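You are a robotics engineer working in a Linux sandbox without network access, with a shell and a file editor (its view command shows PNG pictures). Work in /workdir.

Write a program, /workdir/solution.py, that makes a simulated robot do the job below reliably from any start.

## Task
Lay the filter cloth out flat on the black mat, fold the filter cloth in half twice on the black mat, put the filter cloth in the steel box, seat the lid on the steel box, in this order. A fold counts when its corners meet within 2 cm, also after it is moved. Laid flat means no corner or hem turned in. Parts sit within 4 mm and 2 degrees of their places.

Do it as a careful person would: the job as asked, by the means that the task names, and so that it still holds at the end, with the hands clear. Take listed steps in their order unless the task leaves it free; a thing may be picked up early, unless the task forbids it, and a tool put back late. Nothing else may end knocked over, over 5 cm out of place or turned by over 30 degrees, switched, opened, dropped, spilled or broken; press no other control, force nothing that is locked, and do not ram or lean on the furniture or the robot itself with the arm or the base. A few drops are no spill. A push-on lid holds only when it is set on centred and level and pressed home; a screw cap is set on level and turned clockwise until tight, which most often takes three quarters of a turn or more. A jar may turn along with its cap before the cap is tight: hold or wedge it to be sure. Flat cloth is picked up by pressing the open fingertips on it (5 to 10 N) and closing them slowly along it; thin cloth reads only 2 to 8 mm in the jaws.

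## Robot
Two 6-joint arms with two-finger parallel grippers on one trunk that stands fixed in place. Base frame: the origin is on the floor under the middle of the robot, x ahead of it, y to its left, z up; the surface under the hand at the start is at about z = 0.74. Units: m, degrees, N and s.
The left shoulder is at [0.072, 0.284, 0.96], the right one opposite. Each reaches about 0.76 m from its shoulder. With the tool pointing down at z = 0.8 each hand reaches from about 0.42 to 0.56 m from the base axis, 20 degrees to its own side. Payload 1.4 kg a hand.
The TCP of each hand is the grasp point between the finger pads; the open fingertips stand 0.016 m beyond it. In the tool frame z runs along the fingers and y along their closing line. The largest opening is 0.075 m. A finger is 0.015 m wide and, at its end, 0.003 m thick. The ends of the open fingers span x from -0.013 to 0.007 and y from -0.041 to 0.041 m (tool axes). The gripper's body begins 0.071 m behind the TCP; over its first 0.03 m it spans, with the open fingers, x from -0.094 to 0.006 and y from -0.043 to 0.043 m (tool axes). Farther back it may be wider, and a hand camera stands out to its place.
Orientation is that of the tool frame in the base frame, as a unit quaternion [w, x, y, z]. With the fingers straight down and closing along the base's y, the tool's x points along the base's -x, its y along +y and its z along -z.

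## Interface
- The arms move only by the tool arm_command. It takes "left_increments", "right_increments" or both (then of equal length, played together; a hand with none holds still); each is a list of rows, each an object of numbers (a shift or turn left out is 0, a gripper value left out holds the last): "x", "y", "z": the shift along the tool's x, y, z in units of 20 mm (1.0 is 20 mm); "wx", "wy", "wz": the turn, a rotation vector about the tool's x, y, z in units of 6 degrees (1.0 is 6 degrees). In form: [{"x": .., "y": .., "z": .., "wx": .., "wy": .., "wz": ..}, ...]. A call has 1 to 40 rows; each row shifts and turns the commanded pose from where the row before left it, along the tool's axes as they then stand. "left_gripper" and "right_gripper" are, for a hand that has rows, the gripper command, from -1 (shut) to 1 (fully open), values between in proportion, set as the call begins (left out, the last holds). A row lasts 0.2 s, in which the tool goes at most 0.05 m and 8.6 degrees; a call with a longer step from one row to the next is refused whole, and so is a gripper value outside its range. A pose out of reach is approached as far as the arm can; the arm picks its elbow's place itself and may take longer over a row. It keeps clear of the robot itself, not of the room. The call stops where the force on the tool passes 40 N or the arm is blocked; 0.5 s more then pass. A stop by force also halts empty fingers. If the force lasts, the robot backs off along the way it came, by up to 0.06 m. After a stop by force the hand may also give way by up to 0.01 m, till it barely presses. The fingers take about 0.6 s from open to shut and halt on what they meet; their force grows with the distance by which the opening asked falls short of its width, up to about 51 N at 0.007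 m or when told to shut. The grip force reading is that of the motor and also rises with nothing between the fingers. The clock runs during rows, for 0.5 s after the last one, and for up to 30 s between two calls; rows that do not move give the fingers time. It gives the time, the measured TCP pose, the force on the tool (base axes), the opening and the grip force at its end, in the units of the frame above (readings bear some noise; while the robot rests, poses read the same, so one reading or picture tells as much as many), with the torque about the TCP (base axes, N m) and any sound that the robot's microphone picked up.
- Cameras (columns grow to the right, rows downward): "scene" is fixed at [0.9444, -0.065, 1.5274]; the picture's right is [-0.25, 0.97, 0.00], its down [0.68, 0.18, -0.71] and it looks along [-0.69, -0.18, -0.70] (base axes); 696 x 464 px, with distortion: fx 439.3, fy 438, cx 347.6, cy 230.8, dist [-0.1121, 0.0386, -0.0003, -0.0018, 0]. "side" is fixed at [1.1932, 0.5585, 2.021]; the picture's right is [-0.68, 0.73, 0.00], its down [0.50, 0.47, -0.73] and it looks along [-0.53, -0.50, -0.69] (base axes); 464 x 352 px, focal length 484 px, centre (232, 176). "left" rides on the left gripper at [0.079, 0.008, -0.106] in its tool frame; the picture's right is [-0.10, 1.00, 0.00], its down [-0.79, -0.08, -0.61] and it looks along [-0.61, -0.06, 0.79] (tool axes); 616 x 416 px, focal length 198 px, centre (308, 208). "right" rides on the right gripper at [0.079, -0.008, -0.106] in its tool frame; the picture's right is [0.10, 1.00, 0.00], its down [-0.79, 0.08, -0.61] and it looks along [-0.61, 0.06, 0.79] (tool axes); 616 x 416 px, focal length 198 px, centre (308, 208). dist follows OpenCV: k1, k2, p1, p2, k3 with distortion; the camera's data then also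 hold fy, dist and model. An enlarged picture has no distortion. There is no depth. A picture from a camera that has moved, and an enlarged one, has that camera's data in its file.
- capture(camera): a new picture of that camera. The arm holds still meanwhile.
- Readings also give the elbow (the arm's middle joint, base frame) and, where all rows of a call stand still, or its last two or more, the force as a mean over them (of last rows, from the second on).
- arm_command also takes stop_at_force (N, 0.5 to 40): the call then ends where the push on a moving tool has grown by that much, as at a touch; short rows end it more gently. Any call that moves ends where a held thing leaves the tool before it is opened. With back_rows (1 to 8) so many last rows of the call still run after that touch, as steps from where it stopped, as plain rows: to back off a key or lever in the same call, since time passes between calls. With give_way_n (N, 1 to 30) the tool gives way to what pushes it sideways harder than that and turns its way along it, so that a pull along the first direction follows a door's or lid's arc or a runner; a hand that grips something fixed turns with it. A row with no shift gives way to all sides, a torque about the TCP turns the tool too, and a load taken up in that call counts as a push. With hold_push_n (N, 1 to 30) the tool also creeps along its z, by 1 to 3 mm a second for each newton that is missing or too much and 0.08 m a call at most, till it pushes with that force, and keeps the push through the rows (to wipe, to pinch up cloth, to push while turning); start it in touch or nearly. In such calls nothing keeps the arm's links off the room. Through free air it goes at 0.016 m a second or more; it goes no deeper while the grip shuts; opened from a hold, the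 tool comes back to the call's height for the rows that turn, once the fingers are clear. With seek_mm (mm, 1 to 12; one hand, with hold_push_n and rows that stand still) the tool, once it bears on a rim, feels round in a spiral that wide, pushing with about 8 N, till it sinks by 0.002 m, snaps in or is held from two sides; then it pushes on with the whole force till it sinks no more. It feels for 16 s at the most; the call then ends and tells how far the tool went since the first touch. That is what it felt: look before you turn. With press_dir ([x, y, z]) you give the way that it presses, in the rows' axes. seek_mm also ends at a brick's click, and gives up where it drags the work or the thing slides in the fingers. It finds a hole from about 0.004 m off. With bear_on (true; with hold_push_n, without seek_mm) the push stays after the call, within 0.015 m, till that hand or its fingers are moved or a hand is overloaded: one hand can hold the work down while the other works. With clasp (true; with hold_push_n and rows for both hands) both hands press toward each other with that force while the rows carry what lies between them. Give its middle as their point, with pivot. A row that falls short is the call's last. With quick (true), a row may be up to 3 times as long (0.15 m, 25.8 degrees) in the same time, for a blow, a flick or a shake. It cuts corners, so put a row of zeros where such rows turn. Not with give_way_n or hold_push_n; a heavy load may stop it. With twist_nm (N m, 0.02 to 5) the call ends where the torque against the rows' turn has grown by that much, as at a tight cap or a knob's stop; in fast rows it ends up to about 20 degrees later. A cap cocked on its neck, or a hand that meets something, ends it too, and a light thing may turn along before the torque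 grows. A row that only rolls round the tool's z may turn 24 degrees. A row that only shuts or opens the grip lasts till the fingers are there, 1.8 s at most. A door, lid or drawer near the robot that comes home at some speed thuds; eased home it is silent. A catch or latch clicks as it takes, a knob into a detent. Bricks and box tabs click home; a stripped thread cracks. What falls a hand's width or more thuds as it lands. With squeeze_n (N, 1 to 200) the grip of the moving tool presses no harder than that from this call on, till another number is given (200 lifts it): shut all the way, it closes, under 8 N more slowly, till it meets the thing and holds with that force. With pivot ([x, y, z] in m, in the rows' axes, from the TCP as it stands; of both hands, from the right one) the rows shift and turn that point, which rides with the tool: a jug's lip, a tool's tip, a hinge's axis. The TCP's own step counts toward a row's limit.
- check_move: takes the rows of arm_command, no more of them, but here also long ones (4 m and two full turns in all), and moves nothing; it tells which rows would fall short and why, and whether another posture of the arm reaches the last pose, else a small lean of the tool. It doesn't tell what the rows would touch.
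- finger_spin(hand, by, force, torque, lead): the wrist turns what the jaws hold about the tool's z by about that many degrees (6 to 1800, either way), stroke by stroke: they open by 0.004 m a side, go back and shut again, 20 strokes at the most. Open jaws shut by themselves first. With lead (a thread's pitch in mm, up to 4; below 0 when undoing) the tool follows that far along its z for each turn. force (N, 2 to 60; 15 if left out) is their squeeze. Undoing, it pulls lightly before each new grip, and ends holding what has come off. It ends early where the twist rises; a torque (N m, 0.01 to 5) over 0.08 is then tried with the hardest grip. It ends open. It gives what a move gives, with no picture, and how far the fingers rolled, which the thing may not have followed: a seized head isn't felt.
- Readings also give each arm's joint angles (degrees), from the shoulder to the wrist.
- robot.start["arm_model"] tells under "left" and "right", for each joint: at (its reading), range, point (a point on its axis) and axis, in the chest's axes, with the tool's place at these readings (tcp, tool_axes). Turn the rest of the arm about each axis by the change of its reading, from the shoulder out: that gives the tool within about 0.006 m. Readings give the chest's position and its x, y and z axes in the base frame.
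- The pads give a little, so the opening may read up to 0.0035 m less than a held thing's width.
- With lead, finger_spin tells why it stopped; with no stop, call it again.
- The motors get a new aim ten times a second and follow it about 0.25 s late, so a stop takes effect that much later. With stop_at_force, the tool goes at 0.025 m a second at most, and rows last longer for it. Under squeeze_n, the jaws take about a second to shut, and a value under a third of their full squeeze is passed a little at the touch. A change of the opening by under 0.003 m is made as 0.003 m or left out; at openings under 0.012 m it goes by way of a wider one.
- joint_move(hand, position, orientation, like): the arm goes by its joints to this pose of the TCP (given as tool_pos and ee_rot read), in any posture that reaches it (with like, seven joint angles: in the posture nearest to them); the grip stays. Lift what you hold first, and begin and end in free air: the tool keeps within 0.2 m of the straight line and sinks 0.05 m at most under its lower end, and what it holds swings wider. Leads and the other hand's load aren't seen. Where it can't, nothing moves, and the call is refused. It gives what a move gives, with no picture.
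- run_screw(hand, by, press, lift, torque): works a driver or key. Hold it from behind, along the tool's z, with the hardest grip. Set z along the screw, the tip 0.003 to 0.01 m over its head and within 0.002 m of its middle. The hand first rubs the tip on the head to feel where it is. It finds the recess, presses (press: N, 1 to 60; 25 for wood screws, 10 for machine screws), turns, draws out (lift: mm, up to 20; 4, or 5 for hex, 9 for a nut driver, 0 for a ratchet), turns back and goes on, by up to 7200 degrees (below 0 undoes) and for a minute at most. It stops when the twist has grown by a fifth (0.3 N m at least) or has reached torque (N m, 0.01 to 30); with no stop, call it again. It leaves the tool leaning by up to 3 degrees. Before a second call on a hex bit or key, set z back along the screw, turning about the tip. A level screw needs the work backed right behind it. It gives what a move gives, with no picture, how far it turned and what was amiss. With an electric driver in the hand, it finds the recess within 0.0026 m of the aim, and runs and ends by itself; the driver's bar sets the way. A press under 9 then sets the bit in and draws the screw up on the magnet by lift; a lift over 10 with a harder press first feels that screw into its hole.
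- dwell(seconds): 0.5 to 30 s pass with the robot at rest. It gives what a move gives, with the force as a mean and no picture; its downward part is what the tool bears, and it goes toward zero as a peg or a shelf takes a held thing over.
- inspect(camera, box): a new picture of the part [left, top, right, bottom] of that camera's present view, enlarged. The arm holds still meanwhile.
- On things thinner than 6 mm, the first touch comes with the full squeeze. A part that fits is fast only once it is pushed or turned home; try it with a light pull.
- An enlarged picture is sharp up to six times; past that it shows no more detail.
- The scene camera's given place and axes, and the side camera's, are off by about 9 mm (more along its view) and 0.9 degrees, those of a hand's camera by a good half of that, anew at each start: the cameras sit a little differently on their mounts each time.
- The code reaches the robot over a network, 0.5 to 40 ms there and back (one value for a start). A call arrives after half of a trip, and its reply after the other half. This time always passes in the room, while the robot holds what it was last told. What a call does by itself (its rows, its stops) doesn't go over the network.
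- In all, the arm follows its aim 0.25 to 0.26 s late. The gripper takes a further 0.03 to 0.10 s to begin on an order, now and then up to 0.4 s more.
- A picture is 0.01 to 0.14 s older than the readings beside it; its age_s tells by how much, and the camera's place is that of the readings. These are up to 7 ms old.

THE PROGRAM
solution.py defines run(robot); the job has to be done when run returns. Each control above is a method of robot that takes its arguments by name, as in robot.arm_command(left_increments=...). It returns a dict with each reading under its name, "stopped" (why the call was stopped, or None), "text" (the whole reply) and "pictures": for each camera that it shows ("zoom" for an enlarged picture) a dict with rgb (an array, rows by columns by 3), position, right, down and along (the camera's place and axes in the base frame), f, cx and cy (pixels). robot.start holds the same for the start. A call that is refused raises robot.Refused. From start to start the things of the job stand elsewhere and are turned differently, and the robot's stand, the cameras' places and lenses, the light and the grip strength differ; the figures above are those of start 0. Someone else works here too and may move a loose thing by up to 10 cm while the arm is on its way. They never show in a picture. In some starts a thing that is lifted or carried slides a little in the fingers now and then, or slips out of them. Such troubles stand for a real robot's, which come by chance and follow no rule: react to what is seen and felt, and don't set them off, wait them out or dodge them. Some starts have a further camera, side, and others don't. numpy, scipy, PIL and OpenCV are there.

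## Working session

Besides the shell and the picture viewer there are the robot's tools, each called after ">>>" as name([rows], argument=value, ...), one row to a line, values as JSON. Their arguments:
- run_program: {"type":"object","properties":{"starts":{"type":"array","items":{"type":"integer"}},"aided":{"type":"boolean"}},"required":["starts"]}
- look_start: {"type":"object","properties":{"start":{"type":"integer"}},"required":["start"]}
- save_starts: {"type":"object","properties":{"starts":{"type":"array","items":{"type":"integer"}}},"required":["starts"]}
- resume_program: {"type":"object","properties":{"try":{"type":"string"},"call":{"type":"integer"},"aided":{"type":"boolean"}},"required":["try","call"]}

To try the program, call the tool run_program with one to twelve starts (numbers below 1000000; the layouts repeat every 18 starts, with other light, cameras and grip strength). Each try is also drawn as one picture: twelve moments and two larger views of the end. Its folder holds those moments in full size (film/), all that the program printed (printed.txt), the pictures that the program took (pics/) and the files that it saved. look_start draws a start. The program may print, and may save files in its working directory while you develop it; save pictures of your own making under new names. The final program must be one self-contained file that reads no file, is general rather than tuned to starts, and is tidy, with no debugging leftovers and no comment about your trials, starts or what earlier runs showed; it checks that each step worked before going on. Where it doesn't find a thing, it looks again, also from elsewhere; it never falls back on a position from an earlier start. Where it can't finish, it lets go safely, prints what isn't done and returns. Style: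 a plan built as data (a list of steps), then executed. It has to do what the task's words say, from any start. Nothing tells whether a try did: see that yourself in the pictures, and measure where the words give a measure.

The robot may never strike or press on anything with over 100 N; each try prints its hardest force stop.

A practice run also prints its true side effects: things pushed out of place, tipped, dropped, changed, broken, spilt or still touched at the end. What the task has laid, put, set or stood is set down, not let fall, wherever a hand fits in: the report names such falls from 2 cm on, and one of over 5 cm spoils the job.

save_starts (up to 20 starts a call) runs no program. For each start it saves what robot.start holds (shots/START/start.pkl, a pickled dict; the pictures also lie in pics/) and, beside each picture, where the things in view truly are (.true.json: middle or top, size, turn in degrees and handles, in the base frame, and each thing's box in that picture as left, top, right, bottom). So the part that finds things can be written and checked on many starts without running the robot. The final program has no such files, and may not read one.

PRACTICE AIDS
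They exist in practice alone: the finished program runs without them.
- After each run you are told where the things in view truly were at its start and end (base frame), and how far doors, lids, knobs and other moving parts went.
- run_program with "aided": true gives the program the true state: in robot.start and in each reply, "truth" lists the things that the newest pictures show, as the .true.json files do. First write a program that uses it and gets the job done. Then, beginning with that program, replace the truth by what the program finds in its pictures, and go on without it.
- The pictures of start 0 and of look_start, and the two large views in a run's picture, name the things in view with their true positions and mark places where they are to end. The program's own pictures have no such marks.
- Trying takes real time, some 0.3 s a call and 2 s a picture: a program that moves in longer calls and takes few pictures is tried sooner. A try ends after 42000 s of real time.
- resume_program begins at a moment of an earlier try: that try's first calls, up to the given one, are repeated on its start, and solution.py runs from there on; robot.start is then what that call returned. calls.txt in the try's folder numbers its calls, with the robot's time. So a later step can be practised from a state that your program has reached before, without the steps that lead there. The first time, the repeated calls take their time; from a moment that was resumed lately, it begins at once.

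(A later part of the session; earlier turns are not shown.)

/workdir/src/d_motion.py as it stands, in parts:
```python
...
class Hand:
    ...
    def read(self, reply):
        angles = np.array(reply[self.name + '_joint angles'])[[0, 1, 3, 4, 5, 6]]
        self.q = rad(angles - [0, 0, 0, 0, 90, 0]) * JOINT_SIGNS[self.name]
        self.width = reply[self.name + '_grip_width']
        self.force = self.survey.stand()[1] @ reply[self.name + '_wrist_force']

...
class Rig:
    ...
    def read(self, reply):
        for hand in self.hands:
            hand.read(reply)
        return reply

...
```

>>> run_program(starts=[1,2,4,5,7,8,9,10,12,13,14,17], aided=true)

```text
start 1: the program ran to its end; ended at 304 s after 203 calls; force stops 1, the hardest at 40 N; side effects: none; picture: runs/012_start1/film.png
truly, at the start (base frame, m): filter cloth middle [0.336, 0.196, 0.759], its own corners [[0.384, 0.274, 0.742], [0.355, 0.116, 0.743], [0.354, 0.059, 0.743], [0.232, 0.208, 0.741]], 28% lying open; black mat top [0.43, -0.07, 0.742], turned -90.0 degrees; cloth box top [0.33, -0.387, 0.744], turned -90.0 degrees; steel lid middle [0.659, -0.388, 0.757], turned -176.0 degrees; steel box middle [0.33, -0.387, 0.765], turned -90.0 degrees
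truly, at the end (base frame, m): filter cloth middle [0.366, -0.138, 0.749], its own corners [[0.3, -0.206, 0.751], [0.315, -0.194, 0.743], [0.397, -0.089, 0.764], [0.336, -0.149, 0.746]], 25% lying open; black mat top [0.43, -0.07, 0.742], turned -90.0 degrees; cloth box top [0.33, -0.387, 0.744], turned -90.0 degrees; steel lid middle [0.659, -0.388, 0.757], turned -176.0 degrees; steel box middle [0.33, -0.387, 0.765], turned -90.0 degrees
aise Failed('the folded cloth cannot be taken')
<run_path>.Failed: the folded cloth cannot be taken

start 2: the program ran to its end; ended at 291 s after 208 calls; force stops 0; side effects: none; picture: runs/012_start2/film.png
truly, at the start (base frame, m): filter cloth middle [0.433, 0.255, 0.755], its own corners [[0.466, 0.332, 0.743], [0.505, 0.214, 0.741], [0.466, 0.142, 0.741], [0.308, 0.277, 0.741]], 27% lying open; black mat top [0.53, -0.07, 0.742], turned -90.0 degrees; cloth box top [0.43, -0.387, 0.744], turned -90.0 degrees; steel lid middle [0.683, -0.403, 0.757], turned -106.0 degrees; steel box middle [0.43, -0.387, 0.765], turned -90.0 degrees
truly, at the end (base frame, m): filter cloth middle [0.487, -0.064, 0.747], its own corners [[0.636, -0.147, 0.752], [0.409, -0.141, 0.763], [0.318, 0.076, 0.745], [0.641, 0.085, 0.743]], 81% lying open; black mat top [0.53, -0.07, 0.742], turned -90.0 degrees; cloth box top [0.43, -0.387, 0.744], turned -90.0 degrees; steel lid middle [0.683, -0.403, 0.757], turned -106.0 degrees; steel box middle [0.43, -0.387, 0.765], turned -90.0 degrees
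loth
    raise Failed('the cloth does not lie flat')
<run_path>.Failed: the cloth does not lie flat

start 4: the program ran to its end; ended at 355 s after 230 calls; force stops 0; side effects: filter cloth is still touched; picture: runs/012_start4/film.png
truly, at the start (base frame, m): filter cloth middle [0.426, 0.224, 0.759], its own corners [[0.469, 0.3, 0.742], [0.477, 0.153, 0.749], [0.457, 0.109, 0.743], [0.357, 0.251, 0.741]], 27% lying open; black mat top [0.53, -0.07, 0.742], turned -90.0 degrees; cloth box top [0.43, -0.387, 0.744], turned -90.0 degrees; steel lid middle [0.706, -0.343, 0.758], turned 3.0 degrees; steel box middle [0.43, -0.387, 0.765], turned -90.0 degrees
truly, at the end (base frame, m): filter cloth middle [0.477, -0.053, 0.743], its own corners [[0.324, 0.113, 0.744], [0.34, -0.198, 0.76], [0.622, -0.218, 0.743], [0.634, 0.084, 0.762]], 98% lying open; black mat top [0.53, -0.07, 0.742], turned -90.0 degrees; cloth box top [0.43, -0.387, 0.744], turned -90.0 degrees; steel lid middle [0.706, -0.343, 0.758], turned 3.0 degrees; steel box middle [0.43, -0.387, 0.765], turned -90.0 degrees
fold
    raise Failed('the corners cannot be taken')
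<run_path>.Failed: the corners cannot be taken

start 5: the program ran to its end; ended at 398 s after 285 calls; force stops 1, the hardest at 40 N; side effects: none; picture: runs/012_start5/film.png
truly, at the start (base frame, m): filter cloth middle [0.428, 0.245, 0.755], its own corners [[0.451, 0.319, 0.742], [0.494, 0.209, 0.741], [0.464, 0.128, 0.743], [0.287, 0.281, 0.741]], 29% lying open; black mat top [0.48, -0.02, 0.742], turned -90.0 degrees; cloth box top [0.38, -0.337, 0.744], turned -90.0 degrees; steel lid middle [0.647, -0.348, 0.757], turned 171.0 degrees; steel box middle [0.38, -0.337, 0.765], turned -90.0 degrees
truly, at the end (base frame, m): filter cloth middle [0.338, 0.039, 0.75], its own corners [[0.282, 0.026, 0.746], [0.28, 0.172, 0.743], [0.265, 0.14, 0.745], [0.295, -0.004, 0.744]], 39% lying open; black mat top [0.48, -0.02, 0.742], turned -90.0 degrees; cloth box top [0.38, -0.337, 0.744], turned -90.0 degrees; steel lid middle [0.647, -0.348, 0.757], turned 171.0 degrees
aise Failed('the folded cloth cannot be taken')
<run_path>.Failed: the folded cloth cannot be taken

start 7: the program ran to its end; ended at 295 s after 199 calls; force stops 0; side effects: none; picture: runs/012_start7/film.png
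truly, at the start (base frame, m): filter cloth middle [0.343, 0.367, 0.756], its own corners [[0.364, 0.458, 0.742], [0.421, 0.341, 0.741], [0.404, 0.249, 0.741], [0.205, 0.378, 0.741]], 30% lying open; black mat top [0.43, 0.03, 0.742], turned -90.0 degrees; cloth box top [0.33, -0.287, 0.744], turned -90.0 degrees; steel lid middle [0.623, -0.29, 0.757], turned -103.0 degrees; steel box middle [0.33, -0.287, 0.765], turned -90.0 degrees
truly, at the end (base frame, m): filter cloth middle [0.369, -0.041, 0.747], its own corners [[0.298, -0.096, 0.743], [0.297, -0.124, 0.743], [0.277, -0.114, 0.761], [0.308, -0.104, 0.743]], 29% lying open; black mat top [0.43, 0.03, 0.742], turned -90.0 degrees; cloth box top [0.33, -0.287, 0.744], turned -90.0 degrees; steel lid middle [0.623, -0.29, 0.757], turned -103.0 degrees; steel box middle [0.33, -0.287, 0.765], turned -90.0 degrees
aise Failed('the folded cloth cannot be taken')
<run_path>.Failed: the folded cloth cannot be taken

start 8: the program ran to its end; ended at 235 s after 158 calls; force stops 0; side effects: none; picture: runs/012_start8/film.png
truly, at the start (base frame, m): filter cloth middle [0.433, 0.312, 0.757], its own corners [[0.473, 0.395, 0.742], [0.509, 0.26, 0.744], [0.479, 0.2, 0.743], [0.339, 0.329, 0.741]], 28% lying open; black mat top [0.48, 0.03, 0.742], turned -90.0 degrees; cloth box top [0.38, -0.287, 0.744], turned -90.0 degrees; steel lid middle [0.678, -0.251, 0.758], turned -132.0 degrees; steel box middle [0.38, -0.287, 0.765], turned -90.0 degrees
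truly, at the end (base frame, m): filter cloth middle [0.371, 0.011, 0.748], its own corners [[0.551, 0.103, 0.754], [0.453, -0.168, 0.751], [0.351, -0.048, 0.743], [0.244, 0.198, 0.744]], 68% lying open; black mat top [0.48, 0.03, 0.742], turned -90.0 degrees; cloth box top [0.38, -0.287, 0.744], turned -90.0 degrees; steel lid middle [0.678, -0.251, 0.758], turned -132.0 degrees; steel box middle [0.38, -0.287, 0.765], turned -90.0 degrees
loth
    raise Failed('the cloth does not lie flat')
<run_path>.Failed: the cloth does not lie flat

start 9: the program ran to its end; ended at 288 s after 208 calls; force stops 0; side effects: none; picture: runs/012_start9/film.png
truly, at the start (base frame, m): filter cloth middle [0.445, 0.262, 0.756], its own corners [[0.444, 0.374, 0.742], [0.499, 0.254, 0.782], [0.543, 0.158, 0.743], [0.38, 0.189, 0.743]], 33% lying open; black mat top [0.53, 0.03, 0.742], turned -90.0 degrees; cloth box top [0.43, -0.287, 0.744], turned -90.0 degrees; steel lid middle [0.73, -0.211, 0.758], turned -68.0 degrees; steel box middle [0.43, -0.287, 0.765], turned -90.0 degrees
truly, at the end (base frame, m): filter cloth middle [0.465, 0.083, 0.744], its own corners [[0.324, -0.097, 0.743], [0.297, 0.213, 0.759], [0.602, 0.263, 0.747], [0.639, -0.052, 0.75]], 98% lying open; black mat top [0.53, 0.03, 0.742], turned -90.0 degrees; cloth box top [0.431, -0.289, 0.744], turned -90.0 degrees; steel lid middle [0.73, -0.211, 0.758], turned -68.0 degrees; steel box middle [0.431, -0.289, 0.765], turned -90.0 degrees
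loth
    raise Failed('the cloth does not lie flat')
<run_path>.Failed: the cloth does not lie flat

start 10: the program ran to its end; ended at 325 s after 230 calls; force stops 0; side effects: none; picture: runs/012_start10/film.png
truly, at the start (base frame, m): filter cloth middle [0.313, 0.327, 0.757], its own corners [[0.341, 0.419, 0.743], [0.386, 0.278, 0.741], [0.375, 0.209, 0.743], [0.198, 0.303, 0.741]], 27% lying open; black mat top [0.43, 0.03, 0.742], turned -90.0 degrees; cloth box top [0.33, -0.287, 0.744], turned -90.0 degrees; steel lid middle [0.639, -0.254, 0.758], turned 104.0 degrees; steel box middle [0.33, -0.287, 0.765], turned -90.0 degrees
truly, at the end (base frame, m): filter cloth middle [0.35, -0.057, 0.748], its own corners [[0.28, -0.093, 0.745], [0.3, -0.09, 0.743], [0.338, -0.031, 0.747], [0.282, -0.165, 0.754]], 30% lying open; black mat top [0.43, 0.03, 0.742], turned -90.0 degrees; cloth box top [0.33, -0.287, 0.744], turned -90.0 degrees; steel lid middle [0.639, -0.254, 0.758], turned 104.0 degrees; steel box middle [0.33, -0.287, 0.765], turned -90.0 degrees
aise Failed('the folded cloth cannot be taken')
<run_path>.Failed: the folded cloth cannot be taken

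start 12: the program ran to its end; ended at 400 s after 282 calls; force stops 0; side effects: none; picture: runs/012_start12/film.png
truly, at the start (base frame, m): filter cloth middle [0.421, 0.213, 0.758], its own corners [[0.411, 0.322, 0.744], [0.511, 0.198, 0.753], [0.506, 0.154, 0.751], [0.361, 0.16, 0.743]], 28% lying open; black mat top [0.48, -0.02, 0.742], turned -90.0 degrees; cloth box top [0.38, -0.337, 0.744], turned -90.0 degrees; steel lid middle [0.667, -0.355, 0.757], turned -13.0 degrees; steel box middle [0.38, -0.337, 0.765], turned -90.0 degrees
truly, at the end (base frame, m): filter cloth middle [0.37, 0.106, 0.747], its own corners [[0.3, 0.163, 0.743], [0.298, 0.161, 0.75], [0.292, 0.168, 0.746], [0.286, 0.166, 0.764]], 28% lying open; black mat top [0.48, -0.02, 0.742], turned -90.0 degrees; cloth box top [0.346, -0.338, 0.744], turned -87.0 degrees; steel lid middle [0.667, -0.355, 0.757], turned -13.0 degrees
aise Failed('the folded cloth cannot be taken')
<run_path>.Failed: the folded cloth cannot be taken

start 13: the program ran to its end; ended at 292 s after 213 calls; force stops 0; side effects: none; picture: runs/012_start13/film.png
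truly, at the start (base frame, m): filter cloth middle [0.429, 0.252, 0.758], its own corners [[0.464, 0.34, 0.743], [0.502, 0.197, 0.741], [0.467, 0.133, 0.743], [0.354, 0.272, 0.741]], 25% lying open; black mat top [0.48, -0.02, 0.742], turned -90.0 degrees; cloth box top [0.38, -0.337, 0.744], turned -90.0 degrees; steel lid middle [0.643, -0.302, 0.758], turned -8.0 degrees; steel box middle [0.38, -0.337, 0.765], turned -90.0 degrees
truly, at the end (base frame, m): filter cloth middle [0.42, 0.024, 0.745], its own corners [[0.32, 0.177, 0.743], [0.554, 0.19, 0.752], [0.587, -0.125, 0.743], [0.315, -0.131, 0.743]], 88% lying open; black mat top [0.48, -0.02, 0.742], turned -90.0 degrees; cloth box top [0.38, -0.337, 0.744], turned -90.0 degrees; steel lid middle [0.643, -0.302, 0.758], turned -8.0 degrees; steel box middle [0.38, -0.337, 0.765], turned -90.0 degrees
loth
    raise Failed('the cloth does not lie flat')
<run_path>.Failed: the cloth does not lie flat

start 14: the program ran to its end; ended at 405 s after 288 calls; force stops 0; side effects: none; picture: runs/012_start14/film.png
truly, at the start (base frame, m): filter cloth middle [0.302, 0.295, 0.757], its own corners [[0.348, 0.389, 0.743], [0.377, 0.239, 0.759], [0.358, 0.192, 0.741], [0.203, 0.298, 0.741]], 29% lying open; black mat top [0.43, -0.07, 0.742], turned -90.0 degrees; cloth box top [0.33, -0.387, 0.744], turned -90.0 degrees; steel lid middle [0.608, -0.395, 0.757], turned 176.0 degrees; steel box middle [0.33, -0.387, 0.765], turned -90.0 degrees
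truly, at the end (base frame, m): filter cloth middle [0.312, -0.317, 0.77], its own corners [[0.235, -0.326, 0.768], [0.253, -0.282, 0.765], [0.302, -0.251, 0.753], [0.225, -0.339, 0.806]], 25% lying open; black mat top [0.43, -0.07, 0.742], turned -90.0 degrees; cloth box top [0.327, -0.388, 0.744], turned -89.0 degrees; steel lid middle [0.608, -0.395, 0.757], turned 176.0 degrees; steel box middle [0.327, -0.388, 0.765], turned -89.0 degrees

start 17: the program ran to its end; ended at 195 s after 127 calls; force stops 0; side effects: none; picture: runs/012_start17/film.png
truly, at the start (base frame, m): filter cloth middle [0.399, 0.304, 0.757], its own corners [[0.391, 0.382, 0.743], [0.477, 0.292, 0.741], [0.479, 0.201, 0.743], [0.255, 0.291, 0.741]], 29% lying open; black mat top [0.48, 0.03, 0.742], turned -90.0 degrees; cloth box top [0.38, -0.287, 0.744], turned -90.0 degrees; steel lid middle [0.642, -0.254, 0.758], turned -76.0 degrees; steel box middle [0.38, -0.287, 0.765], turned -90.0 degrees
truly, at the end (base frame, m): filter cloth middle [0.353, -0.174, 0.762], its own corners [[0.285, -0.339, 0.747], [0.307, -0.092, 0.743], [0.298, -0.097, 0.753], [0.321, -0.174, 0.761]], 35% lying open; black mat top [0.48, 0.03, 0.742], turned -90.0 degrees; cloth box top [0.349, -0.287, 0.744], turned -87.0 degrees; steel lid middle [0.642, -0.254, 0.758], turned -76.0 degrees; steel box middle [0.349, -0.287, 0.765], turned -87.0 degrees
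```

```bash
cd /workdir && for s in 12 14 8; do echo "--- $s"; grep -v " miss\|quad\|hem cost\|press\|^  \|Traceback" runs/012_start$s/notes.txt | cut -c1-200; done; grep -h " miss" runs/012_*/notes.txt | python3 -c "
import sys,re,numpy as np
a=np.array([eval(x) for l in sys.stdin for x in re.findall(r'\[-?\d+, -?\d+\]',l)]); print(len(a),a.mean(0),a.std(0),np.percentile(abs(a),[50,90],axis=0))"
```

```text
--- 12
[0 0s] 12 {1: 0.024, 2: 0.044, 4: 0.052} arc 2 {'pull': 0.008, 'short': 0.025, 'drop': 0.022, 'last': 75, 'grip': 'corner', 'along': 0, 'lax': 0.12}
[17 16s] == area 0.0243 open 0.280 top 0.789 [[-69, 342, 2], [31, 218, 11], [26, 174, 9], [-119, 180, 1]]
[25 30s] !! stopped in row 2 (left hand): the held thing left the tool; the commanded pose is now the measured one
[26 30s]    held l w0 z6 pinch 7 tool [[-14, 32, 6]]
[37 46s]    held l w0 z8 pinch 8 tool [[-18, 29, 8]]
[48 59s]    held l w19 z8 pinch 7 tool [[-13, 32, 8]]
[57 76s] == area 0.0539 open 0.550 top 0.784 [[70, 17, 10], [153, -44, 3], [-116, -32, 1], [-167, 216, 3]]
[70 94s]    held l w0 z6 pinch 14 tool [[-45, -70, 43]] r w18 z0 pinch 16 tool [[-1, 3, -3]]
[81 107s]    held l w19 z26 pinch 8 tool [[28, -86, 9]]
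[85 118s] taut 0.325 flips [np.False_, np.True_] [106, 85]
[87 123s]    laid l w19 z10 pinch 8 tool [[27, -80, 54]] r w16 z6 pinch 16 tool [[2, 0, -6]]
[94 131s] == area 0.0817 open 0.790 top 0.765 [[3, 275, -1], [-76, 146, 4], [-188, -132, 2], [113, -31, 3]]
[103 145s] !! stopped in row 3 (right hand): the held thing left the tool; the commanded pose is now the measured one
[104 145s]    held l w0 z9 pinch 8 tool [[2, -99, 9]] r w0 z2 pinch 8 tool [[-2, 6, 0]]
[118 163s] !! stopped in row 3 (right hand): the held thing left the tool; the commanded pose is now the measured one
[119 163s]    held l w21 z7 pinch 7 tool [[-2, -92, 6]] r w0 z9 pinch 12 tool [[1, 4, -2]]
[130 175s]    held r w16 z10 pinch 12 tool [[2, 0, -2]]
[134 184s] taut 0.358 flips [np.False_, np.False_] [-13, -15]
[136 190s]    laid l w19 z15 pinch 7 tool [[-8, -56, 66]] r w16 z17 pinch 12 tool [[3, 0, -5]]
[143 196s] == area 0.0785 open 0.770 top 0.768 [[26, 299, -1], [-68, 176, 4], [-147, -115, 3], [114, -16, 3]]
[152 210s] !! stopped in row 3 (left hand): the held thing left the tool; the commanded pose is now the measured one
[153 210s]    held l w0 z4 pinch 11 tool [[-8, 9, 5]] r w13 z5 pinch 13 tool [[2, -1, -3]]
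[164 223s]    held l w14 z3 pinch 9 tool [[-5, 0, -6]]
[167 229s] taut 0.322 flips [np.True_, np.True_] [-18, -9]
[169 234s]    laid l w14 z16 pinch 9 tool [[-3, 0, -7]] r w13 z18 pinch 13 tool [[-1, 0, -6]]
[170 236s] !! right hand out of reach, approached as far as the arm can: row 1 (row 1: the arm can't take that pose from this posture; short by 
[172 239s] anchor right True
[177 243s] == area 0.1042 open 0.980 top 0.753 [[-185, 189, 1], [134, 199, 3], [150, -124, 1], [-174, -132, 1]]
[177 243s] fold plan 2.206
[189 265s] !! stopped in row 4 (right hand): the held thing left the tool; the commanded pose is now the measured one
[190 265s]    held l w6 z4 pinch 12 tool [[3, 2, -8]] r w0 z5 pinch 8 tool [[-4, -9, 4]]
[202 278s]    held l w16 z4 pinch 13 tool [[0, 3, -9]] r w0 z6 pinch 12 tool [[7, 3, 2]]
[213 291s]    held r w18 z5 pinch 12 tool [[1, -2, 2]]
[216 300s]    mid l w13 z62 pinch 13 tool [[0, 0, -10]] r w16 z62 pinch 12 tool [[0, -1, -1]]
[217 302s] folded [1, -5, 1] [3, 5, 6] goals [-187, 188] [-173, -134] [40, 41]
[219 302s]    down l w13 z11 pinch 13 tool [[1, 1, -11]] r w16 z16 pinch 12 tool [[0, 1, -2]]
[226 310s] == area 0.0509 open 0.500 top 0.755 [[-183, 185, 1], [-180, 189, 2], [-172, -134, 9], [-167, -135, 2]]
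[226 310s] fold plan 7.061 6.918
[236 336s]    held l w26 z8 pinch 28 tool [[2, 0, 1], [11, 2, -20]] r w26 z5 pinch 27 tool [[89, 73, -13], [86, 93, -23]]
[239 341s]    mid l w26 z69 pinch 28 tool [[0, 2, 0], [9, 3, -20]] r w26 z67 pinch 27 tool [[96, -55, 25], [114, -50, 36]]
[240 346s] folded [9, 3, -1] [-7, -4, -6] goals [-183, 188] [-26, 193] [68, 33]
[242 346s]    down l w26 z13 pinch 28 tool [[-2, -4, 2], [8, -3, -18]] r w26 z8 pinch 27 tool [[83, -63, 7], [103, -60, 16]]
[249 354s] == area 0.0246 open 0.260 top 0.767 [[-183, 185, 1], [-182, 183, 3], [-186, 196, 2], [-171, 173, 12]]
[249 354s] box plan [(0.9, 48, 0, False), (0.9, 48, 0, True), (1.1, 48, -90, False)]
[258 369s]    held r w34 z10 pinch 32 tool [[5, -1, -10], [12, 0, -7], [13, 0, -12], [16, -3, -12]]
[269 383s]    held r w42 z7 pinch 33 tool [[4, 2, 0], [8, 1, -8], [9, 1, -14], [11, -1, -23]]
[280 397s]    held r w29 z9 pinch 33 tool [[8, 1, 0], [14, 1, -7], [15, 11, 2], [8, 1, -29]]
<run_path>.Failed: the folded cloth cannot be taken

--- 14
[0 0s] 14 {1: 0.024, 2: 0.044, 4: 0.052} arc 1 {'pull': 0.008, 'short': 0, 'drop': 0.018, 'last': 75, 'grip': 'side', 'along': -0.03, 'lax': 0.12}
[17 16s] == area 0.0326 open 0.290 top 0.789 [[-82, 459, 1], [-53, 309, 17], [-72, 262, -1], [-227, 368, -1]]
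[25 31s] !! stopped in row 3 (left hand): the held thing left the tool; the commanded pose is now the measured one
[26 31s]    held l w0 z7 pinch 15 tool [[0, 16, 7]]
[37 43s]    held l w18 z8 pinch 14 tool [[2, 2, -3]]
[46 62s] == area 0.0386 open 0.410 top 0.783 [[118, -137, 1], [83, 13, 1], [-79, 233, 11], [162, 38, 2]]
[59 81s]    held l w14 z8 pinch 6 tool [[6, -1, -8]] r w18 z8 pinch 16 tool [[11, -6, 0]]
[62 89s] taut 0.307 flips [np.True_, np.True_] [-83, -62]
[65 99s]    laid l w10 z18 pinch 6 tool [[12, 1, -8]] r w14 z9 pinch 16 tool [[1, -21, 12]]
[66 101s] !! right hand out of reach, approached as far as the arm can: row 1 (row 1: the arm can't take that pose from this posture; short by 
[68 103s] anchor right True
[73 107s] == area 0.1032 open 0.980 top 0.768 [[171, -169, 1], [185, 140, 26], [-112, 196, 3], [-135, -106, 18]]
[83 125s]    held l w18 z7 pinch 12 tool [[-11, 2, -20]] r w0 z5 pinch 10 tool [[1, 5, 4]]
[94 138s]    held r w0 z4 pinch 13 tool [[1, -2, 3]]
[105 155s]    held r w0 z4 pinch 11 tool [[0, 0, 3]]
[114 164s] == area 0.1031 open 0.970 top 0.768 [[167, -164, 2], [181, 140, 26], [-112, 196, 3], [-134, -107, 18]]
[126 182s] !! stopped in row 3 (left hand): the held thing left the tool; the commanded pose is now the measured one
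[127 182s]    held l w0 z9 pinch 8 tool [[-1, 4, 5]] r w0 z9 pinch 15 tool [[3, -5, 0]]
[141 198s] !! stopped in row 3 (right hand): the held thing left the tool; the commanded pose is now the measured one
[142 198s]    held l w0 z9 pinch 12 tool [[1, 7, 7]] r w0 z9 pinch 13 tool [[0, -6, 1]]
[156 216s] !! stopped in row 3 (left hand): the held thing left the tool; the commanded pose is now the measured one
[157 216s]    held l w0 z10 pinch 7 tool [[0, -4, -3]] r w0 z9 pinch 15 tool [[0, -3, 0]]
[164 223s] == area 0.1032 open 0.970 top 0.768 [[167, -164, 2], [181, 139, 26], [-111, 195, 4], [-134, -108, 9]]
[173 237s] !! stopped in row 3 (left hand): the held thing left the tool; the commanded pose is now the measured one
[174 237s]    held l w0 z9 pinch 8 tool [[0, -4, -3]] r w0 z9 pinch 12 tool [[0, -6, 1]]
[186 253s]    held l w0 z9 pinch 9 tool [[5, 6, 6]] r w0 z10 pinch 12 tool [[0, -5, 2]]
[200 270s] !! stopped in row 3 (left hand): the held thing left the tool; the commanded pose is now the measured one
[201 270s]    held l w0 z8 pinch 11 tool [[-1, -3, -4]] r w0 z9 pinch 15 tool [[-1, -6, 1]]
[208 277s] == area 0.1032 open 0.970 top 0.768 [[167, -164, 2], [181, 139, 26], [-108, 194, 11], [-134, -108, 8]]
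[208 277s] fold plan 1.848
[221 298s]    held l w18 z5 pinch 13 tool [[-13, 1, -21]] r w18 z4 pinch 12 tool [[-1, -2, -1]]
[224 303s]    mid l w18 z92 pinch 13 tool [[-16, 0, -21]] r w14 z95 pinch 12 tool [[-1, 1, -5]]
[225 306s] folded [-6, -2, -1] [2, 4, 2] goals [-108, 199] [-149, -118] [45, 37]
[227 306s]    down l w18 z9 pinch 13 tool [[2, -8, -2]] r w14 z12 pinch 12 tool [[0, -1, -5]]
[234 313s] == area 0.0482 open 0.470 top 0.773 [[-143, -118, 14], [-129, 201, 1], [-111, 196, 2], [-137, -108, 7]]
[234 313s] fold plan 7.184 9.823
[244 340s]    held l w28 z6 pinch 30 tool [[78, -72, -5], [92, -71, -11]] r w24 z10 pinch 28 tool [[0, -1, 10], [-7, 12, 11]]
[247 345s]    mid l w32 z96 pinch 30 tool [[75, 30, 25], [59, 110, 31]] r w24 z96 pinch 28 tool [[-2, 3, 10], [-33, 67, 50]]
[248 348s] !! right hand out of reach, approached as far as the arm can: row 10 (row 10: the arm would meet the robot's body; short by 0.002 m a
[249 349s] anchor right True
[250 350s] !! right hand out of reach, approached as far as the arm can: row 1 (row 1: the arm would meet the robot's body; short by 0.004 m and
[251 350s] anchor right True
[252 351s] !! right hand out of reach, approached as far as the arm can: row 1 (row 1: the arm would meet the robot's body; short by 0.005 m and
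[253 352s] anchor right True
[254 353s] !! right hand out of reach, approached as far as the arm can: row 1 (row 1: the arm would meet the robot's body; short by 0.006 m and
[255 354s] anchor right True
[266 368s] == area 0.0248 open 0.250 top 0.784 [[-165, -115, 6], [-136, -64, 6], [-130, -18, 14], [-147, -116, 3]]
[266 368s] box plan [(0.0, -9, 10, True), (0.0, -9, 10, False), (0.3, -9, -80, True)]
[275 382s]    held r w73 z10 pinch 25 tool [[14, -15, -2], [26, 28, 5], [43, -18, -18], [25, 72, 2]]
[278 388s]    hanging r w73 z214 pinch 25 tool [[7, -33, 3], [91, 114, 191], [40, 169, 207], [-13, 197, 210]]
[281 392s]    laid in r w24 z18 pinch 25 tool [[52, 5, -20], [36, 57, -12], [64, -4, -45], [-12, 89, -7]]
[288 405s] == area 0.0292 open 0.250 top 0.813 [[-195, -256, 26], [-177, -212, 23], [-128, -181, 11], [-205, -269, 64]]
--- 8
[0 0s] 8 {1: 0.03, 2: 0.044, 4: 0.052} arc 2 {'pull': 0.008, 'short': 0.025, 'drop': 0.022, 'last': 75, 'grip': 'corner', 'along': 0, 'lax': 0.12}
[17 16s] == area 0.0255 open 0.280 top 0.791 [[-7, 365, 0], [29, 230, 2], [-1, 170, 1], [-141, 299, -1]]
[26 30s]    held l w15 z5 pinch 21 tool [[-1, -1, -2]]
[35 47s] == area 0.0300 open 0.340 top 0.765 [[91, -52, 1], [-7, -58, 1], [-147, 223, 17], [9, -45, 1]]
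[45 61s]    held l w15 z8 pinch 13 tool [[-1, 0, -12]] r w15 z5 pinch 19 tool [[-14, -1, -3]]
[47 68s] taut 0.293 flips [np.False_, np.False_] [-4, -32]
[48 74s] !! right hand out of reach, approached as far as the arm can: row 21 (row 21: the arm would meet the robot's body; short by 0.003 m a
[50 74s]    laid l w15 z17 pinch 13 tool [[-1, 0, -15]] r w11 z20 pinch 19 tool [[-11, -2, -6]]
[52 76s] !! right hand out of reach, approached as far as the arm can: row 1 (row 1: the arm would meet the robot's body; short by 0.013 m and
[53 77s] !! right hand out of reach, approached as far as the arm can: row 1 (row 1: the arm would meet the robot's body; short by 0.013 m and
[55 79s] anchor right True
[60 83s] == area 0.0968 open 0.920 top 0.767 [[104, -133, 2], [-182, -119, 1], [-189, 188, 19], [122, 179, 7]]
[73 101s]    held l w19 z9 pinch 19 tool [[13, 1, -16]] r w19 z8 pinch 17 tool [[0, 3, 1]]
[76 109s] !! stopped in row 3 (right hand): the held thing left the tool; the commanded pose is now the measured one
[86 124s] == area 0.0162 open 0.200 top 0.786 [[155, 103, 1], [219, 214, 21], [30, 128, 7], [193, 264, 20]]
[97 139s]    held l w23 z7 pinch 8 tool [[10, 11, 2]]
[106 156s] == area 0.0231 open 0.280 top 0.787 [[-10, 76, 1], [-53, 131, 19], [-163, 166, 1], [41, 96, 2]]
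[115 169s]    held l w23 z6 pinch 18 tool [[14, 0, -13]]
[124 187s] == area 0.0464 open 0.500 top 0.772 [[3, 42, 1], [94, -108, 8], [53, 22, 1], [-153, 232, 7]]
[134 201s]    held l w19 z10 pinch 10 tool [[3, 0, -20]] r w0 z9 pinch 14 tool [[-29, -80, 11]]
[145 213s]    held r w27 z7 pinch 14 tool [[-31, -77, 9]]
[149 222s] taut 0.322 flips [np.False_, np.False_] [-5, 17]
[151 228s]    laid l w19 z15 pinch 10 tool [[5, -2, -21]] r w23 z15 pinch 14 tool [[-1, -49, 51]]
[158 235s] == area 0.0669 open 0.680 top 0.770 [[71, 73, 12], [-27, -198, 9], [-129, -78, 1], [-236, 168, 2]]
<run_path>.Failed: the cloth does not lie flat

229 [-0.53275109  0.08733624] [2.61253643 2.10453168] [[1. 1.]
 [4. 4.]]
```

```bash
cd /workdir && cat > dev/an29.py <<'E'
# an29.py prefix : scoop table (single layer)
import sys,re,glob,numpy as np
for f in sorted(glob.glob(f'/workdir/runs/{sys.argv[1]}_*/notes.txt')):
    t=open(f).read(); op=re.search(r'\{1: ([\d.]+)',t)[1]; out=[]
    for l in t.split('\n'):
        if ' held ' in l:
            for h,w,z,p,tool in re.findall(r'(\w) w(\d+) z(-?\d+) pinch (-?\d+) tool (\[\[.*?\]\])',l):
                T=eval(tool)
                if len(T)==1: out.append(f"{h}{w}p{p}:{T[0][2]}"+('' if abs(T[0][0])<14 and abs(T[0][1])<7 else f'({T[0][0]},{T[0][1]})'))
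    print(f.split('/')[3][9:],op,' '.join(out))
E
python3 dev/an29.py 012
```

```text
1 0.024 l17p19:-3 l17p3:-10 r17p13:1 l17p9:-9 r17p12:1 l17p12:-6 r0p10:10 r17p13:-1 l17p16:-3 r17p15:-6
10 0.03 l18p21:-3 l23p14:-2 r17p18:-4 l20p20:-4 r20p12:-2 l20p18:-2 r20p13:-3 l20p20:-14 r0p15:13(16,-6) r18p18:-13
12 0.024 l0p7:6(-14,32) l0p8:8(-18,29) l19p7:8(-13,32) l0p14:43(-45,-70) r18p16:-3 l19p8:9(28,-86) l0p8:9(2,-99) r0p8:0 l21p7:6(-2,-92) r0p12:-2 r16p12:-2 l0p11:5(-8,9) r13p13:-3 l14p9:-6 l6p12:-8 r0p8:4(-4,-9) l16p13:-9 r0p12:2 r18p12:2
13 0.03 l21p12:5(-57,-4) l27p13:-1(0,-71) l18p14:15(-37,-65) r15p16:1(30,2) l15p20:-2 r0p15:8(-15,-3) r18p15:5(-15,2) l18p19:-4 r0p17:3(-6,-17) r0p16:3(-4,-12) r0p19:4(-10,-21) l0p14:-9(-36,4) r24p14:9(16,0) l0p14:-9(-42,7) l27p14:3(-36,-3)
14 0.024 l0p15:7(0,16) l18p14:-3 l14p6:-8 r18p16:0 l18p12:-20 r0p10:4 r0p13:3 r0p11:3 l0p8:5 r0p15:0 l0p12:7(1,7) r0p13:1 l0p7:-3 r0p15:0 l0p8:-3 r0p12:1 l0p9:6 r0p12:2 l0p11:-4 r0p15:1 l18p13:-21 r18p12:-1
17 0.03 l19p13:5(-25,-8) l17p21:-4 r17p17:3 l19p23:1 r13p17:2
2 0.03 l20p13:0 l20p13:-1 r24p15:8(6,-35) l20p20:-4 r0p14:-1(-10,-92) r24p15:-2(-4,-88) l16p15:-2 r0p17:0(5,-96) r0p16:-1(3,-97) r0p20:3(-4,-96) l16p18:-2 r0p16:2(23,-3) r0p15:4 r20p15:3(12,-9) l16p18:-4 r16p18:-4(26,-78)
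4 0.024 l0p16:2(1,14) l16p16:-2 l14p7:-10 r16p16:-2 l13p12:2(-1,14) r20p12:-4 l13p17:-1 r16p14:-9 l23p15:-2 r0p5:-13(20,28) r0p9:-22(1,15) r23p8:-23(2,18) l16p21:-9 r20p10:-7(17,-6) l18p17:-13 r0p12:2(3,-11) r0p13:2(-1,-15) r0p11:1(-1,-7)
5 0.03 l17p20:-2 l13p10:2(122,-101) r23p16:-10(-41,51) l21p13:10(-121,-62) r15p20:-6 l17p14:1(-38,-17) r0p23:16(-33,-28) r23p19:-9(-20,-23) l17p19:-4 r0p1:19(-20,-3) r0p16:0(-15,-34) r17p17:-9 l0p22:3(5,15) r11p21:5(11,-9) l15p18:-1 r17p19:-4
7 0.024 l25p12:2(42,-25) l0p10:5(13,-88) r0p10:6(-4,-7) l21p7:4(8,-82) r0p12:3 r19p14:-10 l17p16:-5 r15p16:-3 l13p15:4 r17p11:-4
8 0.03 l15p21:-2 l15p13:-12 r15p19:-3(-14,-1) l19p19:-16 r19p17:1 l23p8:2(10,11) l23p18:-13(14,0) l19p10:-20 r0p14:11(-29,-80) r27p14:9(-31,-77)
9 0.024 l0p16:3 l16p16:-2 l8p6:-7 r0p9:15(-22,29) l16p9:-3 r14p12:13(-36,29) l16p9:-3 r19p8:-12 l22p10:7(-24,9) r0p8:6(24,1) r19p10:-10(14,-2) l19p12:0(8,-18) r16p11:-2 l16p10:-1 r5p13:2 r11p13:-3 r8p11:-6
```

```bash
cd /workdir; ls; wc -l src/*.py dev/*.py; nproc; free -g
```

```text
dev
pics
runs
shots
solution.py
src
start0
   140 src/a_geometry.py
   173 src/b_pictures.py
   167 src/c_survey.py
   349 src/d_motion.py
    53 src/e_setup.py
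   136 src/f_cloth_vision.py
   173 src/g_cloth_hands.py
   241 src/h_cloth_steps.py
    68 src/i_box.py
    22 dev/an1.py
    15 dev/an10.py
    16 dev/an11.py
    23 dev/an12.py
    11 dev/an13.py
    17 dev/an14.py
    10 dev/an15.py
     8 dev/an16.py
    27 dev/an17.py
    11 dev/an18.py
    14 dev/an19.py
    11 dev/an2.py
     9 dev/an20.py
     8 dev/an21.py
    27 dev/an22.py
    14 dev/an23.py
    13 dev/an24.py
    18 dev/an25.py
    15 dev/an26.py
    13 dev/an27.py
    11 dev/an28.py
    10 dev/an29.py
    14 dev/an3.py
    56 dev/an4.py
    47 dev/an5.py
    27 dev/an6.py
    43 dev/an7.py
    20 dev/an8.py
     6 dev/an9.py
    21 dev/base0.py
    16 dev/build.py
    57 dev/dry.py
    14 dev/fake.py
    81 dev/harness.py
    14 dev/k1.py
    13 dev/k2.py
    13 dev/k3.py
     8 dev/k4.py
    14 dev/k5.py
    33 dev/kin.py
    15 dev/lay.py
    56 dev/load.py
    15 dev/mont.py
    15 dev/pl.py
    17 dev/pl2.py
     5 dev/q1.py
    32 dev/q2.py
    17 dev/q3.py
    13 dev/q4.py
    12 dev/q5.py
     8 dev/sh.py
    10 dev/sh2.py
    11 dev/tile.py
    16 dev/tk.py
    20 dev/tk2.py
    15 dev/vis0.py
    31 dev/x1.py
    47 dev/x2.py
    21 dev/x3.py
    58 dev/x4.py
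     4 dev/x5.py
    32 dev/x6.py
    10 dev/x7.py
    52 dev/x8.py
    24 dev/xl.py
  2876 total
2
               total        used        free      shared  buff/cache   available
Mem:               3           0           3           0           0           3
Swap:              0           0           0
```

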